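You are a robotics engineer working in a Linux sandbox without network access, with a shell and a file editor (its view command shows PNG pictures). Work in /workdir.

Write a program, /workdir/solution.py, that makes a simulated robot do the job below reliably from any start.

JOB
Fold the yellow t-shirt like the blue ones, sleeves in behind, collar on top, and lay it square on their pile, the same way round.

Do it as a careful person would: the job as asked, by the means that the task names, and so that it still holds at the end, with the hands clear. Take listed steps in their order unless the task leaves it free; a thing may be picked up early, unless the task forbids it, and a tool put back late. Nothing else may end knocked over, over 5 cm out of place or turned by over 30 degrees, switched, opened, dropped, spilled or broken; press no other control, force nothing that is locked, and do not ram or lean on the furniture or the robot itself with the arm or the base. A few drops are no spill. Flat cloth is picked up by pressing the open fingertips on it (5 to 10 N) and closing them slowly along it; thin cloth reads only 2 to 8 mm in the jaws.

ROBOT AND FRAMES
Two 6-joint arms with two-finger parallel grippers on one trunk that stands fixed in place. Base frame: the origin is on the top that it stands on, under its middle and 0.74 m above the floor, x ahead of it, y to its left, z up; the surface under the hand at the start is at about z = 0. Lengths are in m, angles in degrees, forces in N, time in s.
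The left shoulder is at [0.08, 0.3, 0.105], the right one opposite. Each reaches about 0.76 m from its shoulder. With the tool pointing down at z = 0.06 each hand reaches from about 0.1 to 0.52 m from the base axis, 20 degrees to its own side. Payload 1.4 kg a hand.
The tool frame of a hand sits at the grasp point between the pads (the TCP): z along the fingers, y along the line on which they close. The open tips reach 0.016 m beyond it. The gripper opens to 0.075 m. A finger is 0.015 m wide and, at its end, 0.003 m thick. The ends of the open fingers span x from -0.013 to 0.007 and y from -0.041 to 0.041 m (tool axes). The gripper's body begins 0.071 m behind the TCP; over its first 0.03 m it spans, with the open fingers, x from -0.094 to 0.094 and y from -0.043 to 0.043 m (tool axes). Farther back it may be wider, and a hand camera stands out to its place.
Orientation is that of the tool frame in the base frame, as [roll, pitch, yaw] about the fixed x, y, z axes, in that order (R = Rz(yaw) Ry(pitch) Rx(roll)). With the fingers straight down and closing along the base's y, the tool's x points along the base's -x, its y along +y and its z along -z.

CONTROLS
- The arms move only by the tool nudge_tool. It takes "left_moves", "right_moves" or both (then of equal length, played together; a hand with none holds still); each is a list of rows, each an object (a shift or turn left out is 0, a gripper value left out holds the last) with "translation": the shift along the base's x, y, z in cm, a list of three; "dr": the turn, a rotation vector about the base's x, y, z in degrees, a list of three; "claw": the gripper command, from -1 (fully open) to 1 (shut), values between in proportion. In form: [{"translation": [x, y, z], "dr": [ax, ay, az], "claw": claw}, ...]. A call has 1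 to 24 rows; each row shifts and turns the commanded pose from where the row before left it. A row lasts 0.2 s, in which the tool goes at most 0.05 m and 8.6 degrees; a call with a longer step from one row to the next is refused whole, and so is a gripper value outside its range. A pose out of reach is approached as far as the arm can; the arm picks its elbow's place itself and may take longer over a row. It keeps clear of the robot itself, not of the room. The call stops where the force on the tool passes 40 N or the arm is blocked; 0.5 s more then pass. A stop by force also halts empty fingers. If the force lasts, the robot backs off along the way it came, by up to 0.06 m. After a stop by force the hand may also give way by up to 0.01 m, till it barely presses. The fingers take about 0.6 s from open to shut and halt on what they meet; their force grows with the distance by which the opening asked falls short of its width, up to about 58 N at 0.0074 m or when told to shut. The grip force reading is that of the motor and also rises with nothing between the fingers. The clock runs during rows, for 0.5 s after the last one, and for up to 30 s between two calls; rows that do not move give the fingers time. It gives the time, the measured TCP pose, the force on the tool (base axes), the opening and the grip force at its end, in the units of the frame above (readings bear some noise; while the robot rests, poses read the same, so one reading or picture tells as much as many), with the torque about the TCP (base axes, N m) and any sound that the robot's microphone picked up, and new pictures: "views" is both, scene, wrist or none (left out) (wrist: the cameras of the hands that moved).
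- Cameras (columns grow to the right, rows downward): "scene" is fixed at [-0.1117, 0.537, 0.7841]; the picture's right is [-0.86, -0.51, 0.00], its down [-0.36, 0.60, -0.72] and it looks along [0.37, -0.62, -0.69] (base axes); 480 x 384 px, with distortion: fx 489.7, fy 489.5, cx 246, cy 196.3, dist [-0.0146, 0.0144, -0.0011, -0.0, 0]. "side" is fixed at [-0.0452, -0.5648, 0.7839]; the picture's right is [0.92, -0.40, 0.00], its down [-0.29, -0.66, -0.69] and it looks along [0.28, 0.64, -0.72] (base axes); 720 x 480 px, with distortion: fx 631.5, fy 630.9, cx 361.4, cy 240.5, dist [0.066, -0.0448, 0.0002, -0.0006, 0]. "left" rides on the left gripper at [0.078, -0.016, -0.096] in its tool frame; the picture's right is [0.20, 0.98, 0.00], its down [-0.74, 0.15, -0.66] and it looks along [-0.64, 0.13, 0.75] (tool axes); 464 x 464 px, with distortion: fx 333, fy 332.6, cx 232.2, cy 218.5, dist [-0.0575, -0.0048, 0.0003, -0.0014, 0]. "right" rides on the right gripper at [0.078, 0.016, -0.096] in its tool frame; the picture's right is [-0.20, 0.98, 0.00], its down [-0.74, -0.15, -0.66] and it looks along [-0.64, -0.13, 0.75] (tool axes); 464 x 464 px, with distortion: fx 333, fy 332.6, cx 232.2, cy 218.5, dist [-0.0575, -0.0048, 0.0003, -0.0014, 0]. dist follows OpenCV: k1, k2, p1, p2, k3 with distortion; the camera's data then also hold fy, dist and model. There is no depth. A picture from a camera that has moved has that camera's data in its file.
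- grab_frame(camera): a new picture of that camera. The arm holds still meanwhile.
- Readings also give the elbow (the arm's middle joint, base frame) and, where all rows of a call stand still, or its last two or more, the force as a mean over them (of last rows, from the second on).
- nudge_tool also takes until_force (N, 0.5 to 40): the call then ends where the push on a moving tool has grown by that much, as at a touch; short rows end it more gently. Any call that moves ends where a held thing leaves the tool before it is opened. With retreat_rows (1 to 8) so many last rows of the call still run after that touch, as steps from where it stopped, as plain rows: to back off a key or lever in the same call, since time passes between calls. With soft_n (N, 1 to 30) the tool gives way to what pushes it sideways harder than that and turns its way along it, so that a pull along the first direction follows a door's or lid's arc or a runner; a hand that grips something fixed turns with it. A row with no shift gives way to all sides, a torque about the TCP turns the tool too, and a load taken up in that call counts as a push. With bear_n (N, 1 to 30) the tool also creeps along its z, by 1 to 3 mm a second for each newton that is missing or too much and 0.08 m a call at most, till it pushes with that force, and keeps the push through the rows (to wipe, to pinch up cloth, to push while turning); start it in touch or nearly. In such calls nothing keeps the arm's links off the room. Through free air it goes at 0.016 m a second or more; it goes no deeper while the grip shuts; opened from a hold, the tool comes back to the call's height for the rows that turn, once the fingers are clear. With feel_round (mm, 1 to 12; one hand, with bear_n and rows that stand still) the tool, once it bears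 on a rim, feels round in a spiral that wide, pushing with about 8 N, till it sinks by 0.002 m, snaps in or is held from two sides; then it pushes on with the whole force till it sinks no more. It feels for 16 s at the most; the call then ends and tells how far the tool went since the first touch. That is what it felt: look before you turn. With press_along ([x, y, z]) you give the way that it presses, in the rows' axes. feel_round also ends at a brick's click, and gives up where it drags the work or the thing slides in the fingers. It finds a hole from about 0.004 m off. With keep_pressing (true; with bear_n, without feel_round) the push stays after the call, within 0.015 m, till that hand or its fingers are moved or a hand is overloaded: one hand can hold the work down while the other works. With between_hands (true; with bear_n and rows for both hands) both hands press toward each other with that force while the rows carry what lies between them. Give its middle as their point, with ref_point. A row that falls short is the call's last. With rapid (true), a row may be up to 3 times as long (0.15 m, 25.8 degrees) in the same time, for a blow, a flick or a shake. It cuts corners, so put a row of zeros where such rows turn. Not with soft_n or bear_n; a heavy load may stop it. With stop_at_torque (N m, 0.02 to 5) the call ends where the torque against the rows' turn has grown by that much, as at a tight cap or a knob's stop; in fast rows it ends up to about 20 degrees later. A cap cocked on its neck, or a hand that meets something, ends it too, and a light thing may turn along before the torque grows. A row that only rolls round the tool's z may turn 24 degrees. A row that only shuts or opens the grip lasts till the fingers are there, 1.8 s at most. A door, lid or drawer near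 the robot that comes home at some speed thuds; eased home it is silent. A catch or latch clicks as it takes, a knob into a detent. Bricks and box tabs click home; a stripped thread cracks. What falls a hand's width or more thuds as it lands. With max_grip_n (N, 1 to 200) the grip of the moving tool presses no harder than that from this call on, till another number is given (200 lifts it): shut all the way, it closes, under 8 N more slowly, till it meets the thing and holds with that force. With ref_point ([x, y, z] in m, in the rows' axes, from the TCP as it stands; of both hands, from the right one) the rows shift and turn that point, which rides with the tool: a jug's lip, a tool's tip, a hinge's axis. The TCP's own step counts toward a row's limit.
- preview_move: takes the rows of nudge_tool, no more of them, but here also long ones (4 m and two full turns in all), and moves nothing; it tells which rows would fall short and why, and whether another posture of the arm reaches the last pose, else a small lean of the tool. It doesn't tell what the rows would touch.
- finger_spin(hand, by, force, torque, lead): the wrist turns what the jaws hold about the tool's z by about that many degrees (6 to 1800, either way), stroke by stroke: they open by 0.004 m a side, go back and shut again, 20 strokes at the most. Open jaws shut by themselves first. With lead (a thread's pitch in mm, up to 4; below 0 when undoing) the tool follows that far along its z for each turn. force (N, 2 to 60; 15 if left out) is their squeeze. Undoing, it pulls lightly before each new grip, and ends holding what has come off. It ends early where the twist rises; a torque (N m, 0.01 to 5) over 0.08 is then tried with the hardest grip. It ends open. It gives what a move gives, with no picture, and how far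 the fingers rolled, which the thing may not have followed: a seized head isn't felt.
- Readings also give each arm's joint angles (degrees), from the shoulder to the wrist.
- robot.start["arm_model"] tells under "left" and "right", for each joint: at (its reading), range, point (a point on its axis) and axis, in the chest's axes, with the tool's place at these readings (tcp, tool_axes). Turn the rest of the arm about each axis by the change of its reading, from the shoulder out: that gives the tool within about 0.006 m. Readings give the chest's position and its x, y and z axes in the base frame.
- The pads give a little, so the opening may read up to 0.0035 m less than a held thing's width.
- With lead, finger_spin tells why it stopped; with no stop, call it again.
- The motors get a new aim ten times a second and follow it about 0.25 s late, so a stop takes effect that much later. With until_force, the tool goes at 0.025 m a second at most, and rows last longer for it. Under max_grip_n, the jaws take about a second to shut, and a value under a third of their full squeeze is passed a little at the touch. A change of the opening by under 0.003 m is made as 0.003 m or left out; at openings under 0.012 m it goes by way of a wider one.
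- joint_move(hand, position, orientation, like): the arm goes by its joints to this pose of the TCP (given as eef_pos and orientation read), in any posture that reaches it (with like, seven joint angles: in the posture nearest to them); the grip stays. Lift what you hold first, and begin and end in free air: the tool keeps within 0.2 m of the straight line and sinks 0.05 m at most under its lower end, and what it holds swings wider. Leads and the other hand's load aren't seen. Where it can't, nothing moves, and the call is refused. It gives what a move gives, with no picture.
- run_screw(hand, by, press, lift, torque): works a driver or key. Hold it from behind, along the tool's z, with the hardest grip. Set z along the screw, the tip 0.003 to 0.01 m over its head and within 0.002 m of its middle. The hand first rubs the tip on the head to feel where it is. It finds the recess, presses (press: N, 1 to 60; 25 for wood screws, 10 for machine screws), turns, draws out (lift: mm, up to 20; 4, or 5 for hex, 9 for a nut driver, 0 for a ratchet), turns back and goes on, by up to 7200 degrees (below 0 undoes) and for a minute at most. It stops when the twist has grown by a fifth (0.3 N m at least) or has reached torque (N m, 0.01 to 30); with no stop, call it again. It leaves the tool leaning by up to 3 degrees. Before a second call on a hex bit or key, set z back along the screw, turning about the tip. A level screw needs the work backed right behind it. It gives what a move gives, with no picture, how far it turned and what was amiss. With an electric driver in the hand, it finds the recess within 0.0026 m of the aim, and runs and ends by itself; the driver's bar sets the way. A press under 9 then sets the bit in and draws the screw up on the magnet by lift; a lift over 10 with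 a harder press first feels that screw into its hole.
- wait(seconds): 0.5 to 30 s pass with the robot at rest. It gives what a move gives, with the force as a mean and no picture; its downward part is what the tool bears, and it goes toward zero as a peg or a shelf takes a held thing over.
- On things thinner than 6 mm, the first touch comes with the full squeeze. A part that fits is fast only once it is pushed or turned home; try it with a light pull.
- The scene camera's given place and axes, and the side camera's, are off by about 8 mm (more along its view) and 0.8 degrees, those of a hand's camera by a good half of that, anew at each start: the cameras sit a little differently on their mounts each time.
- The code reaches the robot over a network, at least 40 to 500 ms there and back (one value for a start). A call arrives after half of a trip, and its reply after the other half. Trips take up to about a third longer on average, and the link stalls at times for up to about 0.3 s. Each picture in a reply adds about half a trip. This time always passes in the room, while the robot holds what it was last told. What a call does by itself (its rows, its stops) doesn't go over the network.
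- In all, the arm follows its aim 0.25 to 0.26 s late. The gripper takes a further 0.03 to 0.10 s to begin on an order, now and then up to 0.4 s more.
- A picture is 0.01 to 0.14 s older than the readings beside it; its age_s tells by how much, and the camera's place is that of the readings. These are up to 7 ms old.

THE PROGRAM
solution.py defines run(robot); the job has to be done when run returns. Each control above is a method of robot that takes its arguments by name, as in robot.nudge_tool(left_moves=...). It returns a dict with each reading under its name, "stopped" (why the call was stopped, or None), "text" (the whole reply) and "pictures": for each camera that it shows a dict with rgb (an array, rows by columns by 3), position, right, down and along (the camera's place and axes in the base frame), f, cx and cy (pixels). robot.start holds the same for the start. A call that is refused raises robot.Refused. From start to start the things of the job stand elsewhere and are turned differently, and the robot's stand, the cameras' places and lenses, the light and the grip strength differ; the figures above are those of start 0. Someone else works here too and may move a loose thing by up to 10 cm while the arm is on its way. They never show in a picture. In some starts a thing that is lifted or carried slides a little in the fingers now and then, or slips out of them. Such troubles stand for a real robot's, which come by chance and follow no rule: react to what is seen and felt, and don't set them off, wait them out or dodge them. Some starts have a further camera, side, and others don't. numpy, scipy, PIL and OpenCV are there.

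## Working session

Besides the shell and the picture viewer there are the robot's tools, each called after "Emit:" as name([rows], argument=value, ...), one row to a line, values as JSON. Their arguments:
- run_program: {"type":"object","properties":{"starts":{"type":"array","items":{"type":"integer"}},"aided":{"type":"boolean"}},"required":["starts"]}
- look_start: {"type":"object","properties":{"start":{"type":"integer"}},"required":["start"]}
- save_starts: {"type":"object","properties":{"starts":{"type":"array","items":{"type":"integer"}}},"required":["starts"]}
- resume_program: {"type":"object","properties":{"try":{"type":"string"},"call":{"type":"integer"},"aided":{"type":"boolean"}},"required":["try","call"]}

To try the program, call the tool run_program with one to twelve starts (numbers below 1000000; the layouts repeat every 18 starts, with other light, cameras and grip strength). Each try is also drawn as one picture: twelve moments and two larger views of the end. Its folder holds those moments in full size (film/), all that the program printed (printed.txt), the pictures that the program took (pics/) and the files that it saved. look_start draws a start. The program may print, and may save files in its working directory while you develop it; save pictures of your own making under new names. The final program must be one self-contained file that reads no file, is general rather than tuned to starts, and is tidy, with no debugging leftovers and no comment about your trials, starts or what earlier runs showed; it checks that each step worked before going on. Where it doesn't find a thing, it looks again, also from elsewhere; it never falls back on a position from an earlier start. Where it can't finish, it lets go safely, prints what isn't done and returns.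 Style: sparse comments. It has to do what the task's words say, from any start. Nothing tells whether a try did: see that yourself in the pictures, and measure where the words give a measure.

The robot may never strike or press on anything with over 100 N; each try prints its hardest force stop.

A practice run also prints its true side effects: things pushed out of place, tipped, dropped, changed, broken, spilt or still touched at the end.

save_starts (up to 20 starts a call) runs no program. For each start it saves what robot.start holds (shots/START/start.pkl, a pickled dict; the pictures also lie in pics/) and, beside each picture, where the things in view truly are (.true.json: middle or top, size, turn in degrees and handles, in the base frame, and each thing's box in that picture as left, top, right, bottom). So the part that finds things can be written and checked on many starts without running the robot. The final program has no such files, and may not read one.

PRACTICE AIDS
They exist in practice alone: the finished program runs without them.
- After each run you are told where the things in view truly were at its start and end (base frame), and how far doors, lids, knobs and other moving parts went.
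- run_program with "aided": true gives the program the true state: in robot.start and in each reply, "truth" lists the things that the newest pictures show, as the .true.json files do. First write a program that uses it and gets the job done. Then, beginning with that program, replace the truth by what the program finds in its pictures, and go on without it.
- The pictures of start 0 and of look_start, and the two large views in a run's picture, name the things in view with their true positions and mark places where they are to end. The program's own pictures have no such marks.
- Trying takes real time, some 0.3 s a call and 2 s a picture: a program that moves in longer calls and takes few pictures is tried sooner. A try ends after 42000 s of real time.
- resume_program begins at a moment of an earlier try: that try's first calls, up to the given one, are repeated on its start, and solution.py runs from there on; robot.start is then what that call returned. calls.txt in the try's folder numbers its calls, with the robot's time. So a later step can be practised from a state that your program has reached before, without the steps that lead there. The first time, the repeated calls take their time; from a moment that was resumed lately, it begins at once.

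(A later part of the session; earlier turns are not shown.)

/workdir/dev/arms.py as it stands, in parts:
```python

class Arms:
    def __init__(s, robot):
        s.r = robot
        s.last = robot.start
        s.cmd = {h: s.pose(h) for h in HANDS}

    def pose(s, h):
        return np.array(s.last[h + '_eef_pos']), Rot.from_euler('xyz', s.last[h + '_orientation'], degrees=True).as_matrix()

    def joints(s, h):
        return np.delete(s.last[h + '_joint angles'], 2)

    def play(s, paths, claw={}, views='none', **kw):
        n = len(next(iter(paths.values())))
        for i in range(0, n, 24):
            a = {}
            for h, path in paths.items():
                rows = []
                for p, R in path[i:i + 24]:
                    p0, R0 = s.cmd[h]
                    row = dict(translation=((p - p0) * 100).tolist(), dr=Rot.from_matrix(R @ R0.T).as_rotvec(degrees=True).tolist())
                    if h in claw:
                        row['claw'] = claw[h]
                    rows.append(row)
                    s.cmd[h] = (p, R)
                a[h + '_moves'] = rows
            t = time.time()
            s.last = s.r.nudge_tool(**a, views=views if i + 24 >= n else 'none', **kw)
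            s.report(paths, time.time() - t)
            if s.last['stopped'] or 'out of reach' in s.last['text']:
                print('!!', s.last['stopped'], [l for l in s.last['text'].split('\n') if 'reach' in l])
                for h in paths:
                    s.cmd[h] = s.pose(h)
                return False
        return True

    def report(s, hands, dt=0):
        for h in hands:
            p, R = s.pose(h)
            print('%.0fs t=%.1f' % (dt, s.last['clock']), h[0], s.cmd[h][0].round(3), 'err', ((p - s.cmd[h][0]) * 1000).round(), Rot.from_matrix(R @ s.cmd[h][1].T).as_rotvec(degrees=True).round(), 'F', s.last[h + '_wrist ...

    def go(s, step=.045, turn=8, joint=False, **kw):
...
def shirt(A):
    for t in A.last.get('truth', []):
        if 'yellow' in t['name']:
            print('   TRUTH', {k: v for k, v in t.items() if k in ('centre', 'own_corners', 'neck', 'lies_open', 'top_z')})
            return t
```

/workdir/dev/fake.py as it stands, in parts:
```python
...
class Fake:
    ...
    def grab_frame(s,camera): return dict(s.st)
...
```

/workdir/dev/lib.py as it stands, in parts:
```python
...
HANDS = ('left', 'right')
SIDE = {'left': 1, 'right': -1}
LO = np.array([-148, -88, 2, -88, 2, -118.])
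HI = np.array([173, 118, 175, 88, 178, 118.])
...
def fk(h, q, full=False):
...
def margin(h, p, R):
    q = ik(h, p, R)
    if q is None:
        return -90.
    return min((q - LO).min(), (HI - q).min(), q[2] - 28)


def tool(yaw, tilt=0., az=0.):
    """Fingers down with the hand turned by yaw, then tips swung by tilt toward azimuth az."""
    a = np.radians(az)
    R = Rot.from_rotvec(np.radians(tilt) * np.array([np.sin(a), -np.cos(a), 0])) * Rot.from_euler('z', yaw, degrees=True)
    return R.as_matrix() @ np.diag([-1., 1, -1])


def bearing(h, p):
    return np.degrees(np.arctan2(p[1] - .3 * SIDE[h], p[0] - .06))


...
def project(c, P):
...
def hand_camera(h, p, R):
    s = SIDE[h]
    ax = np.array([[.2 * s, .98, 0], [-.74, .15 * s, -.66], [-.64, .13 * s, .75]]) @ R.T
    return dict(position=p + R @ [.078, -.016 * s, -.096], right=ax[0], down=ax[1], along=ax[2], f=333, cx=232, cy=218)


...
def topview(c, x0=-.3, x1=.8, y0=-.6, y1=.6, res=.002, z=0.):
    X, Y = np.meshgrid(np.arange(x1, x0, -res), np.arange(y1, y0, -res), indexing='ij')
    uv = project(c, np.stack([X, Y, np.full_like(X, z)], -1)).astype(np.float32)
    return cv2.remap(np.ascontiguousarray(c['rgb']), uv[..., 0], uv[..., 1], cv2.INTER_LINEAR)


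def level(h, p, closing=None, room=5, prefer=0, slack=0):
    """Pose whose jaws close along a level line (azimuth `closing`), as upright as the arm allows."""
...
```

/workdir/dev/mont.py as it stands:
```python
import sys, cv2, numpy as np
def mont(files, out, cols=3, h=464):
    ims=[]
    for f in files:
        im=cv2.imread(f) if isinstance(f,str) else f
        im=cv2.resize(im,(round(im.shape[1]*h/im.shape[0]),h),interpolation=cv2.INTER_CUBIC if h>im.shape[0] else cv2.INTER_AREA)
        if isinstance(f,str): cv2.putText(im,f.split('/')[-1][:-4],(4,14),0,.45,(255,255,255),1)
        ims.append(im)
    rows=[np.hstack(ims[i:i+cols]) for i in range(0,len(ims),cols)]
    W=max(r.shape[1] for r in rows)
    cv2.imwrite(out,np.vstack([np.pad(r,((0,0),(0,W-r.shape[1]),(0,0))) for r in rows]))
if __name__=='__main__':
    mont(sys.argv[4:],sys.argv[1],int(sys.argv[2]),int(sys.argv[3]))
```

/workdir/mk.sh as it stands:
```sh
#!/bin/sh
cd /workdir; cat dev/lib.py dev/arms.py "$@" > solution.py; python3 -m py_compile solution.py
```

View /workdir/v/a.png

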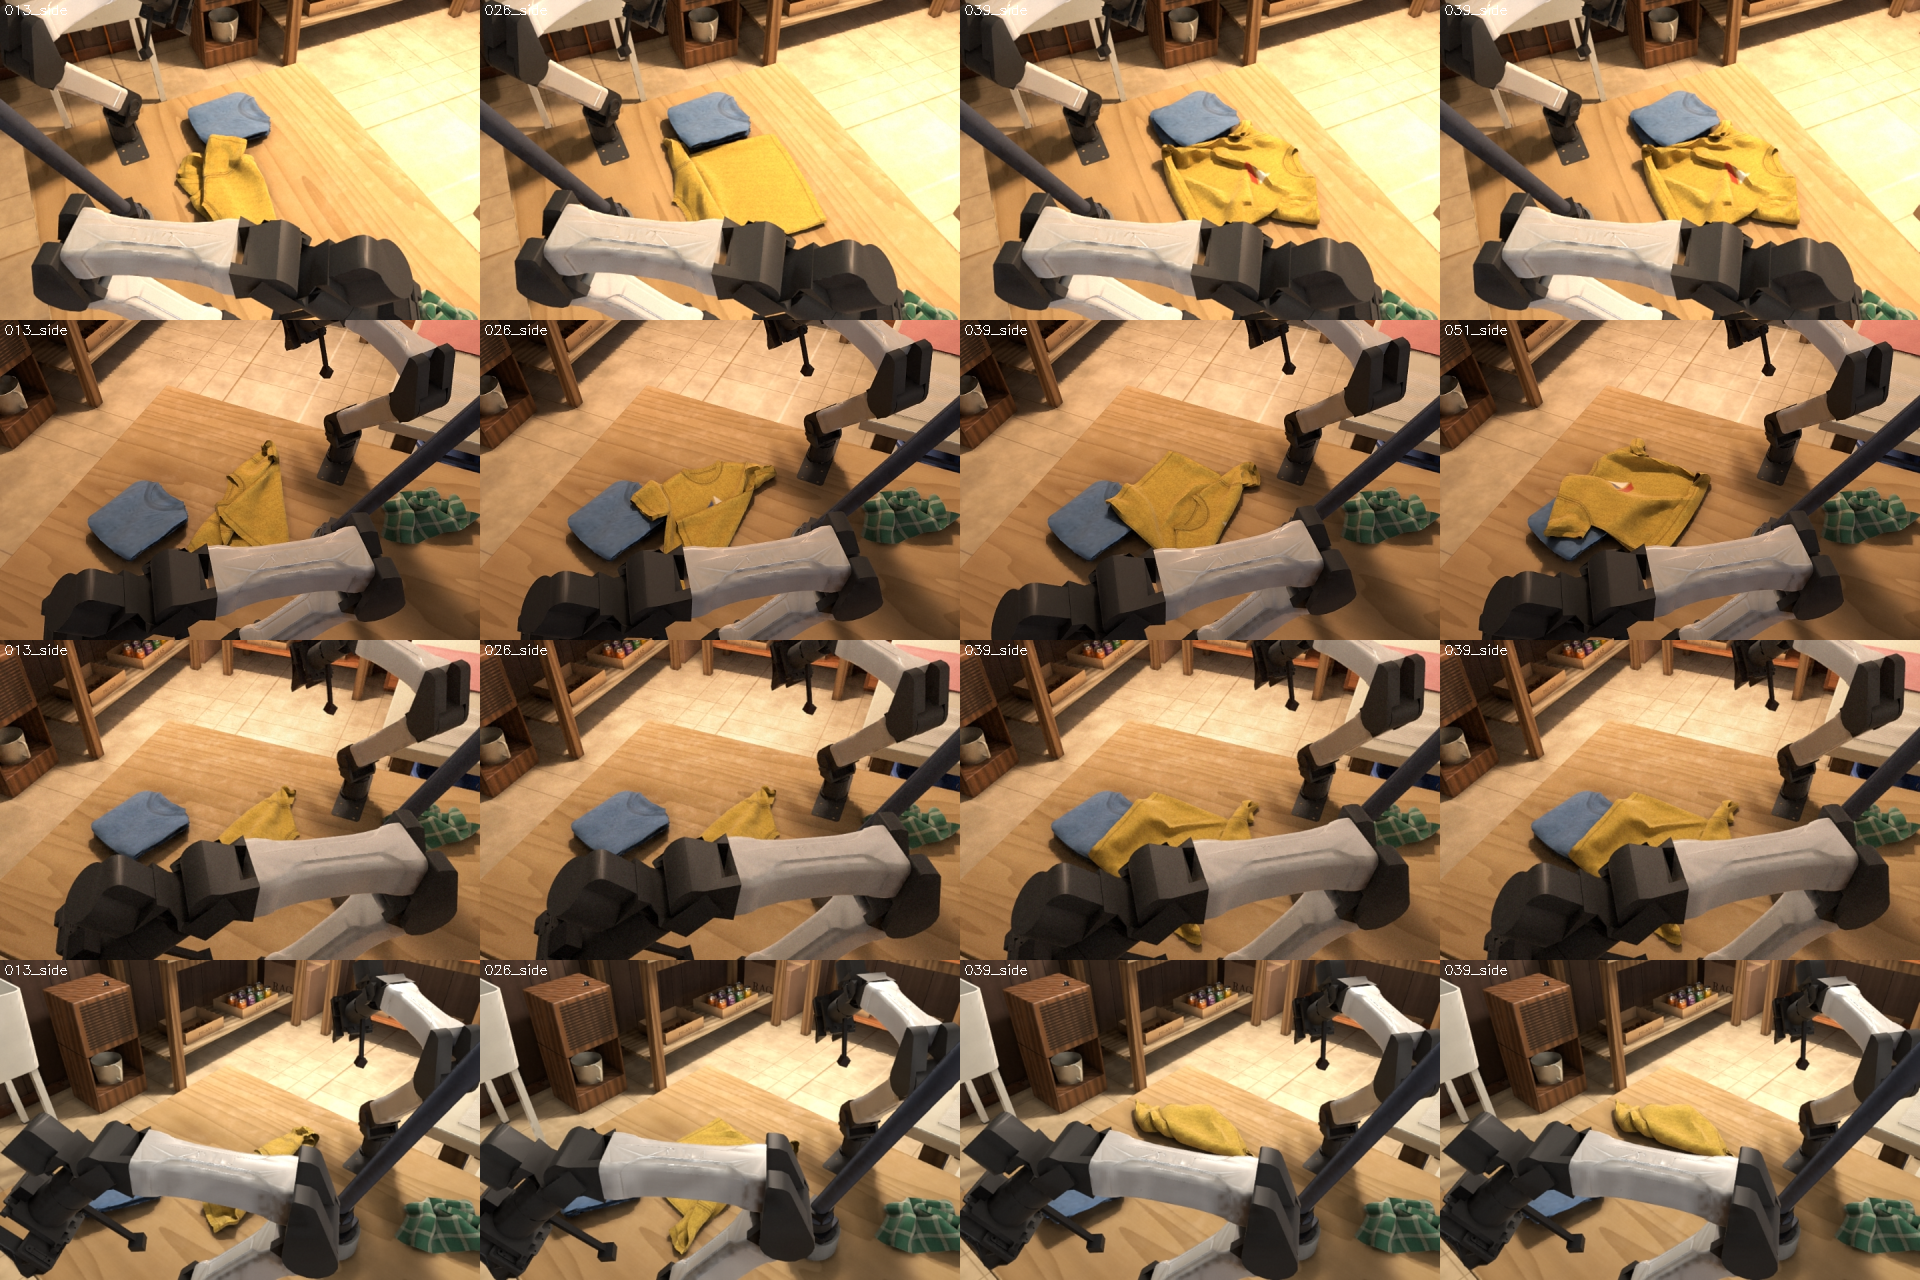

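```bash
cd /workdir; cat > dev/ld.py <<'EOF'
import sys, json, glob, os
sys.path.insert(0,'/workdir/dev')
import cv2, numpy as np
from mont import mont
def load(f):
    c=json.load(open(f[:-4]+'.json'))
    c={k:(np.array(v) if isinstance(v,list) else v) for k,v in c.items()}
    c['rgb']=cv2.imread(f)[...,::-1].copy()
    return c
EOF
python3 - <<'EOF'
import sys; sys.path.insert(0,'/workdir/dev')
from ld import *; from lib import *
ims=[]
for f in ('13/pics/039_side','13/pics/026_side','12/pics/039_side','12/pics/051_side','12/pics/026_side','12/pics/013_side'):
    c=load(f'runs/006_start{f}.png'); im=topview(c,.05,.6,-.3,.3,.001,.005)[...,::-1].copy()
    im=np.clip(im*(230/np.percentile(im,98)),0,255).astype(np.uint8)
    for k in range(0,600,50): im[::50,k]=0; im[np.arange(0,550,50)[:,None],np.arange(k-2,k+3)]=0
    ims.append(im)
mont(ims,'v/a.png',3,550)
EOF
```

```text
(no output)
```

View /workdir/v/a.png

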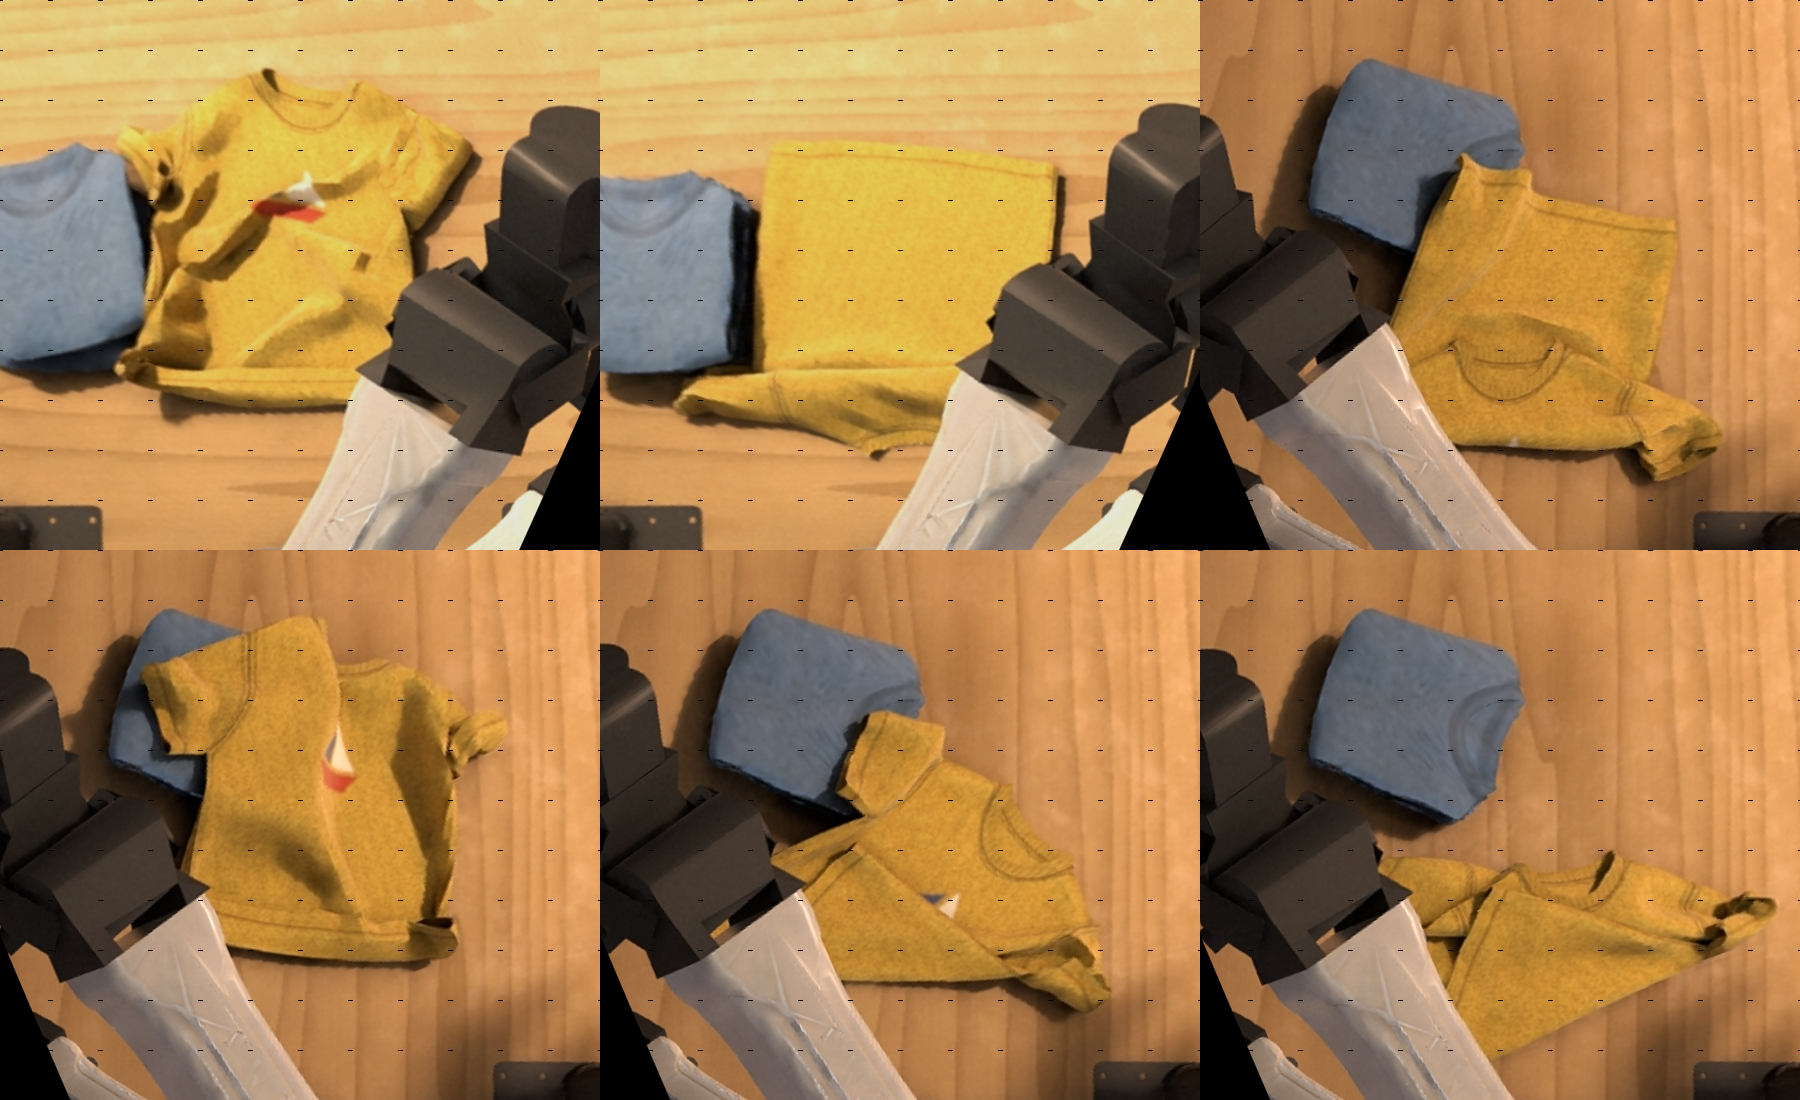

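```bash
cd /workdir
python3 - <<'EOF'
import sys; sys.path.insert(0,'/workdir/dev')
from ld import *; from lib import *
out=[]
for h in HANDS:
    ms=[]
    for i in list(range(36)):
        im=cv2.imread(f'shots/{i}/pics/000_{h}.png').astype(float)
        ms.append(im.max(-1)/np.percentile(im.max(-1),80)<.45)
    m=np.mean(ms,0); out.append(cv2.cvtColor((m*255).astype(np.uint8),cv2.COLOR_GRAY2BGR))
    out[-1][::50,::50]=(0,0,255)
    print([ (pickle.load(open(f'shots/{i}/start.pkl','rb'))['pictures'][h]['f'],pickle.load(open(f'shots/{i}/start.pkl','rb'))['pictures'][h]['cx']) for i in range(5)])
mont(out,'v/a.png',2,464)
EOF
```

```text
[(333.0, 232.2), (333.0, 232.2), (333.0, 232.2), (333.0, 232.2), (333.0, 232.2)]
[(333.0, 232.2), (333.0, 232.2), (333.0, 232.2), (333.0, 232.2), (333.0, 232.2)]
```

View /workdir/v/a.png

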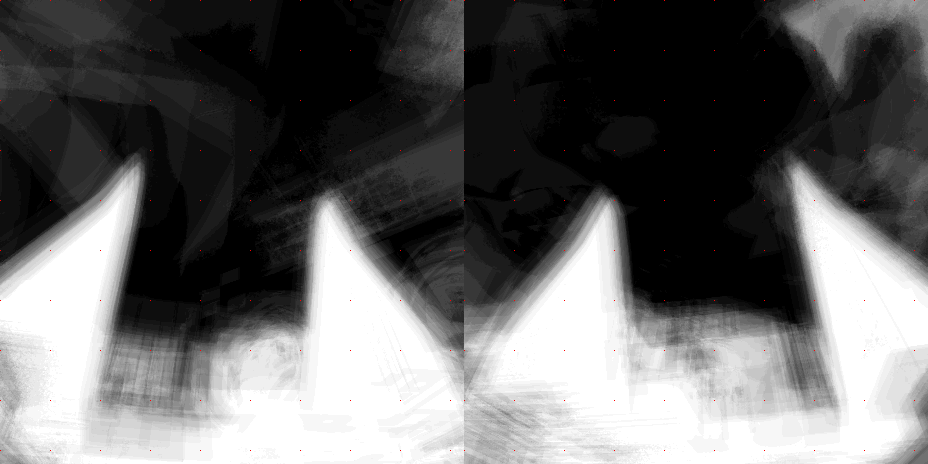

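```bash
cd /workdir; cat > dev/vs.py <<'EOF'
import sys; sys.path.insert(0,'/workdir/dev')
from ld import *; from lib import *
np.set_printoptions(precision=2,suppress=True)
free=np.zeros((464,464),np.uint8); cv2.fillPoly(free,[np.array([(0,0),(464,0),(464,335),(335,180),(305,185),(292,375),(115,385),(155,150),(128,143),(0,255)])],1)
X,Y=np.meshgrid(np.arange(.08,.56,.03),np.arange(-.3,.31,.03),indexing='ij'); P=np.stack([X,Y,0*X],-1).reshape(-1,3)
def vis(q,h='left'):
    p,R=fk(h,q); c=hand_camera(h,p,R); uv=project(c,P).astype(int); d=P-c['position']
    ok=(uv>=0).all(1)&(uv<464).all(1)&(d@c['along']>0); uv=uv.clip(0,463); ok&=free[uv[:,1],uv[:,0]]>0
    se=-d[:,2]/np.linalg.norm(d,axis=1)
    return ok*se**2,p,c
if __name__=='__main__':
  rng=np.random.default_rng(0); lo=LO+6; hi=HI-6; lo[2]=36; lo[0]=-30; hi[0]=100
  res=[]
  for k in range(30):
    qs=rng.uniform(lo,hi,(300,6)); f=lambda q:(lambda v,p,c:v.mean()*(p[2]>.15)*(p[1]>0.0))(*vis(q))
    q=max(qs,key=f); s=f(q)
    for i in range(500):
        q2=np.clip(q+rng.normal(0,[8,3,1][i%3],6),lo,hi); s2=f(q2)
        if s2>=s:q,s=q2,s2
    res.append((s,q))
  for s,q in sorted(res,key=lambda r:-r[0])[::3]:
    v,p,c=vis(q); print(round(s,2),round((v>0).mean(),2),q.round(),p,c['position'],c['along'])
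EOF
python3 dev/vs.py
```

```text
0.64 0.82 [ 29. -15.  71.  82.  62. 112.] [0.24 0.07 0.4 ] [0.2  0.08 0.52] [ 0.36 -0.04 -0.93]
0.64 0.82 [ 18. -15.  75.  81.  52. 107.] [0.26 0.09 0.4 ] [0.22 0.11 0.52] [ 0.33 -0.12 -0.93]
0.63 0.82 [ 24. -19.  72.  82.  58. 112.] [0.24 0.09 0.42] [0.19 0.1  0.53] [ 0.38 -0.09 -0.92]
0.62 0.82 [ 16. -24.  78.  82.  55. 112.] [0.23 0.12 0.41] [0.19 0.13 0.53] [ 0.37 -0.08 -0.92]
0.62 0.85 [ 19. -28.  82.  81.  53. 110.] [0.2  0.11 0.41] [0.16 0.13 0.52] [ 0.39 -0.13 -0.91]
0.61 0.83 [ 13. -26.  83.  82.  49. 103.] [0.22 0.12 0.4 ] [0.17 0.14 0.52] [ 0.41 -0.14 -0.9 ]
0.6 0.85 [ 14. -34.  87.  81.  52. 108.] [0.2  0.13 0.4 ] [0.14 0.14 0.51] [ 0.42 -0.11 -0.89]
0.56 0.83 [ 19. -41. 100.  72.  54. 109.] [0.18 0.12 0.37] [0.13 0.14 0.48] [ 0.46 -0.15 -0.87]
0.54 0.74 [  89.  -10.   94.   82.  138. -112.] [0.21 0.04 0.3 ] [0.2  0.05 0.43] [ 0.13 -0.13 -0.98]
0.53 0.78 [  94.  -30.  109.   82.  141. -112.] [0.2  0.11 0.31] [0.18 0.14 0.43] [ 0.16 -0.22 -0.96]
```

```bash
cd /workdir
python3 - <<'EOF'
s=open('/workdir/dev/arms.py').read()
s=s.replace("class Arms:","LOG = open('log.txt', 'w', buffering=1)\n\n\ndef log(*a):\n    print(*a, file=LOG)\n\n\nclass Arms:").replace("print('!!","log('!!").replace("print('%.0fs","log('%.0fs").replace(", flush=True","").replace("print('   TRUTH","log('   TRUTH")
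open('/workdir/dev/arms.py','w').write(s)
import sys; sys.path.insert(0,'/workdir/dev')
from vs import *
rng=np.random.default_rng(0); lo=LO+6; hi=HI-6; lo[2]=36
idx=np.arange(len(P)).reshape(X.shape)[:,::-1].ravel()
for ymin in (.13,.16,.2):
    def f(q):
        v,p,c=vis(q); w=v[idx]; pts=fk('left',q,True)[2]
        return (np.maximum(v,w).mean()+.5*np.minimum(v,w).mean())*(min(p[1],c['position'][1],pts[3][1]-.03)>ymin)
    q=np.array([0,-34,87,81,52,108.]); s=f(q)
    for i in range(3000):
        q2=np.clip(q+rng.normal(0,[8,3,1][i%3],6),lo,hi); s2=f(q2)
        if s2>=s:q,s=q2,s2
    v,p,c=vis(q); print(round(s,2),(v>0).mean(),(np.maximum(v,v[idx])>0).mean(),q.round(),p,c['position'],c['along'])
EOF
cat > dev/e4.py <<'EOF'


def run(robot):
    start = int(os.getcwd().split('start')[-1])
    A = Arms(robot)
    rec = []
    def shot(cams):
        for c in cams:
            if c in robot.start['pictures']:
                r = robot.grab_frame(camera=c)
                rec.append((c, r['pictures'][c], {h: (A.pose(h), A.joints(h)) for h in HANDS}))
    Q = [14, -24, 78, 82, 52, 112]
    for q in (Q, [60, -30, 109, 82, 130, -112], Q):
        A.go(joint=True, **{h: fk(h, q) for h in HANDS})
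        shot(['left', 'right'] + (['scene', 'side'] if not rec else []))
    T = {t['name']: t for t in robot.start['truth']}
    for p, cl in (([.3, .16, .12], 90), ([.22, .14, .10], 20), ([.42, .14, .13], None)):
        A.go(joint=True, **{h: level(h, [p[0], p[1] * SIDE[h], p[2]], None if cl is None else cl * SIDE[h]) for h in HANDS})
        shot(['left', 'right'])
    pickle.dump(rec, open('rec.pkl', 'wb'))
    rng = np.random.default_rng(start)
    out = []
    def rand(h):
        while True:
            p = np.array([rng.uniform(.0, .45), rng.uniform(-.2, .35) * SIDE[h], rng.choice([.12, .12, .2, .35])])
            R = tool(rng.uniform(-180, 180), rng.uniform(0, 70), bearing(h, p) + rng.normal(0, 50))
            if margin(h, p, R) > 5:
                return p, R
    def prev(h, p, R):
        p0, R0 = A.cmd[h]
        return robot.preview_move(**{h + '_moves': [dict(translation=((p - p0) * 100).tolist(), dr=Rot.from_matrix(R @ R0.T).as_rotvec(degrees=True).tolist())]})
    A.go(joint=True, left=level('left', [.3, .25, .15]), right=level('right', [[.3, -.03, .14], [.4, -.3, .15], [.2, -.1, .14]][start % 3], [None, 90, 0, 45][start % 4]))
    t0 = time.time()
    while time.time() - t0 < 100:
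        p, R = rand('left')
        r = prev('left', p, R)
        out.append((A.cmd['left'], A.cmd['right'], (p, R), r['text']))
    pickle.dump(out, open('prev.pkl', 'wb'))
    print(len(out))
EOF
./mk.sh dev/e4.py
```

```text
0.99 0.8151260504201681 0.9663865546218487 [  9. -27.  83.  82.  50. 108.] [0.23 0.13 0.4 ] [0.19 0.15 0.52] [ 0.37 -0.11 -0.92]
0.94 0.7535014005602241 0.9103641456582633 [ -3. -20.  82.  82.  43. 112.] [0.29 0.16 0.4 ] [0.26 0.18 0.52] [ 0.26 -0.16 -0.95]
0.87 0.7142857142857143 0.8627450980392157 [-12. -13.  81.  82.  38. 112.] [0.34 0.2  0.39] [0.32 0.23 0.51] [ 0.18 -0.22 -0.95]
```

```bash
cd /workdir; ls; ls dev runs; cat mk.sh; cat dev/lib.py
```

```text
__pycache__
dev
mk.sh
pics
runs
shots
solution.py
start0
v
dev:
arms.py
e1.py
e2.py
e3.py
e4.py
fake.py
kin.py
ld.py
lib.py
mont.py
t.py
vs.py

runs:
002_start0
003_start0
004_start0
004_start16
004_start3
004_start8
006_start1
006_start10
006_start12
006_start13
006_start14
006_start15
006_start16
006_start17
006_start3
006_start5
006_start7
006_start8
#!/bin/sh
cd /workdir; cat dev/lib.py dev/arms.py "$@" > solution.py; python3 -m py_compile solution.py
import numpy as np, time, os, sys, pickle
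import cv2
from scipy.spatial.transform import Rotation as Rot

HANDS = ('left', 'right')
SIDE = {'left': 1, 'right': -1}
LO = np.array([-148, -88, 2, -88, 2, -118.])
HI = np.array([173, 118, 175, 88, 178, 118.])
UPPER, FORE, CRANK, WRIST, HAND = .264, .245, .06, .074, np.array([.044, 0, .1663])


def unit(v):
    v = np.asarray(v, float)
    return v / (np.linalg.norm(v) + 1e-12)


def fk(h, q, full=False):
    s = SIDE[h]
    q = np.radians(q)
    az = -s * q[0]
    e, n, up = np.array([np.cos(az), np.sin(az), 0]), np.array([-np.sin(az), np.cos(az), 0]), np.array([0, 0, 1.])
    d = lambda a: np.sin(a) * e + np.cos(a) * up
    sh = np.array([.06, .3 * s, .105]) + .02 * e
    el = sh + UPPER * d(q[1])
    a = q[1] + q[2]
    wr = el + FORE * d(a) + CRANK * d(a - np.pi / 2)
    a += q[3]
    w = wr + WRIST * d(a)
    b = s * (q[4] - np.pi / 2)
    z = np.cos(b) * d(a) + np.sin(b) * n
    x0 = d(a + np.pi / 2)
    y0 = np.cross(z, x0)
    c = -s * q[5]
    x = np.cos(c) * x0 + np.sin(c) * y0
    R = np.c_[x, np.cross(z, x), z]
    p = w + R @ HAND
    return (p, R, np.array([sh, el, wr, w])) if full else (p, R)


def ik(h, p, R):
    s = SIDE[h]
    z = R[:, 2]
    w = p - R @ HAND - np.array([.06, .3 * s, .105])
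    az = np.arctan2(w[1], w[0])
    e, n = np.array([np.cos(az), np.sin(az), 0]), np.array([-np.sin(az), np.cos(az), 0])
    b = np.arcsin(np.clip(z @ n, -1, 1))
    a = np.arctan2(z @ e, z[2])
    if a < -1.2:
        a += 2 * np.pi
    r, t = w @ e - .02 - WRIST * np.sin(a), w[2] - WRIST * np.cos(a)
    L, D = np.hypot(FORE, CRANK), np.hypot(r, t)
    c = (D * D - UPPER ** 2 - L * L) / (2 * UPPER * L)
    if abs(c) > 1:
        return None
    k = np.arccos(c)
    q1 = np.arctan2(r, t) - np.arctan2(L * np.sin(k), UPPER + L * np.cos(k))
    q2 = k + np.arctan2(CRANK, FORE)
    x0 = np.cos(a) * e - np.sin(a) * np.array([0, 0, 1.])
    c = np.arctan2(R[:, 0] @ np.cross(z, x0), R[:, 0] @ x0)
    return np.degrees([-s * az, q1, q2, a - q1 - q2, s * b + np.pi / 2, -s * c])


def margin(h, p, R):
    q = ik(h, p, R)
    if q is None:
        return -90.
    return min((q - LO).min(), (HI - q).min(), q[2] - 28)


def tool(yaw, tilt=0., az=0.):
    """Fingers down with the hand turned by yaw, then tips swung by tilt toward azimuth az."""
    a = np.radians(az)
    R = Rot.from_rotvec(np.radians(tilt) * np.array([np.sin(a), -np.cos(a), 0])) * Rot.from_euler('z', yaw, degrees=True)
    return R.as_matrix() @ np.diag([-1., 1, -1])


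def bearing(h, p):
    return np.degrees(np.arctan2(p[1] - .3 * SIDE[h], p[0] - .06))


def upright(h, p, yaw=None, least=0, room=5):
    az = bearing(h, p)
    yaw = az if yaw is None else yaw
    for tilt in sorted(range(-40, 120, 2), key=lambda t: abs(t - least)):
        R = tool(yaw, tilt, az)
        if margin(h, p, R) > room:
            return R


def cam_axes(c):
    return np.array([c['right'], c['down'], c['along']], float)


def project(c, P):
    X = (np.asarray(P, float) - np.asarray(c['position'])) @ cam_axes(c).T
    z = np.maximum(X[..., 2], 1e-4)
    x, y = X[..., 0] / z, X[..., 1] / z
    k1, k2, p1, p2, k3 = c.get('dist', np.zeros(5))
    r2 = np.minimum(x * x + y * y, 2.)
    g = 1 + r2 * (k1 + r2 * (k2 + r2 * k3))
    u = x * g + 2 * p1 * x * y + p2 * (r2 + 2 * x * x)
    v = y * g + p1 * (r2 + 2 * y * y) + 2 * p2 * x * y
    return np.stack([c['f'] * u + c['cx'], c.get('fy', c['f']) * v + c['cy']], -1)


def hand_camera(h, p, R):
    s = SIDE[h]
    ax = np.array([[.2 * s, .98, 0], [-.74, .15 * s, -.66], [-.64, .13 * s, .75]]) @ R.T
    return dict(position=p + R @ [.078, -.016 * s, -.096], right=ax[0], down=ax[1], along=ax[2], f=333, cx=232, cy=218)


def view_pose(h, eye, target, pixel=(232, 130), q0=None):
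    from scipy.optimize import least_squares
    want = unit([(pixel[0] - 232) / 333, (pixel[1] - 218) / 333, 1])

    def res(q):
        c = hand_camera(h, *fk(h, q))
        return np.r_[(c['position'] - eye) * 3, cam_axes(c) @ unit(target - c['position']) - want, 1e-4 * (q - [30, 10, 90, 40, 90, 0])]
    lo = LO + 6
    lo[2] = 35
    best = min((least_squares(res, [40, 0, 80, 50, b, c], bounds=(lo, HI - 6)) for b in (50, 130) for c in (-80, 0, 80)), key=lambda r: r.cost)
    return fk(h, best.x)


def topview(c, x0=-.3, x1=.8, y0=-.6, y1=.6, res=.002, z=0.):
    X, Y = np.meshgrid(np.arange(x1, x0, -res), np.arange(y1, y0, -res), indexing='ij')
    uv = project(c, np.stack([X, Y, np.full_like(X, z)], -1)).astype(np.float32)
    return cv2.remap(np.ascontiguousarray(c['rgb']), uv[..., 0], uv[..., 1], cv2.INTER_LINEAR)


def level(h, p, closing=None, room=5, prefer=0, slack=0):
    """Pose whose jaws close along a level line (azimuth `closing`), as upright as the arm allows."""
    p = np.asarray(p, float)
    b = bearing(h, p)
    base = b if closing is None else b + (closing + 90 - b + 90) % 180 - 90
    best = None
    for dy in sorted(range(-slack, slack + 1, 10), key=abs):
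        for flip in (0, 180):
            for tilt in range(-60, 121, 3):
                cost = abs(tilt - prefer) + .5 * abs(dy) + flip * .1
                if best is not None and cost >= best[0]:
                    continue
                R = tool(base + dy + flip, tilt, base + dy + flip)
                if margin(h, p, R) > room:
                    best = cost, R
    return None if best is None else (p, best[1])
```

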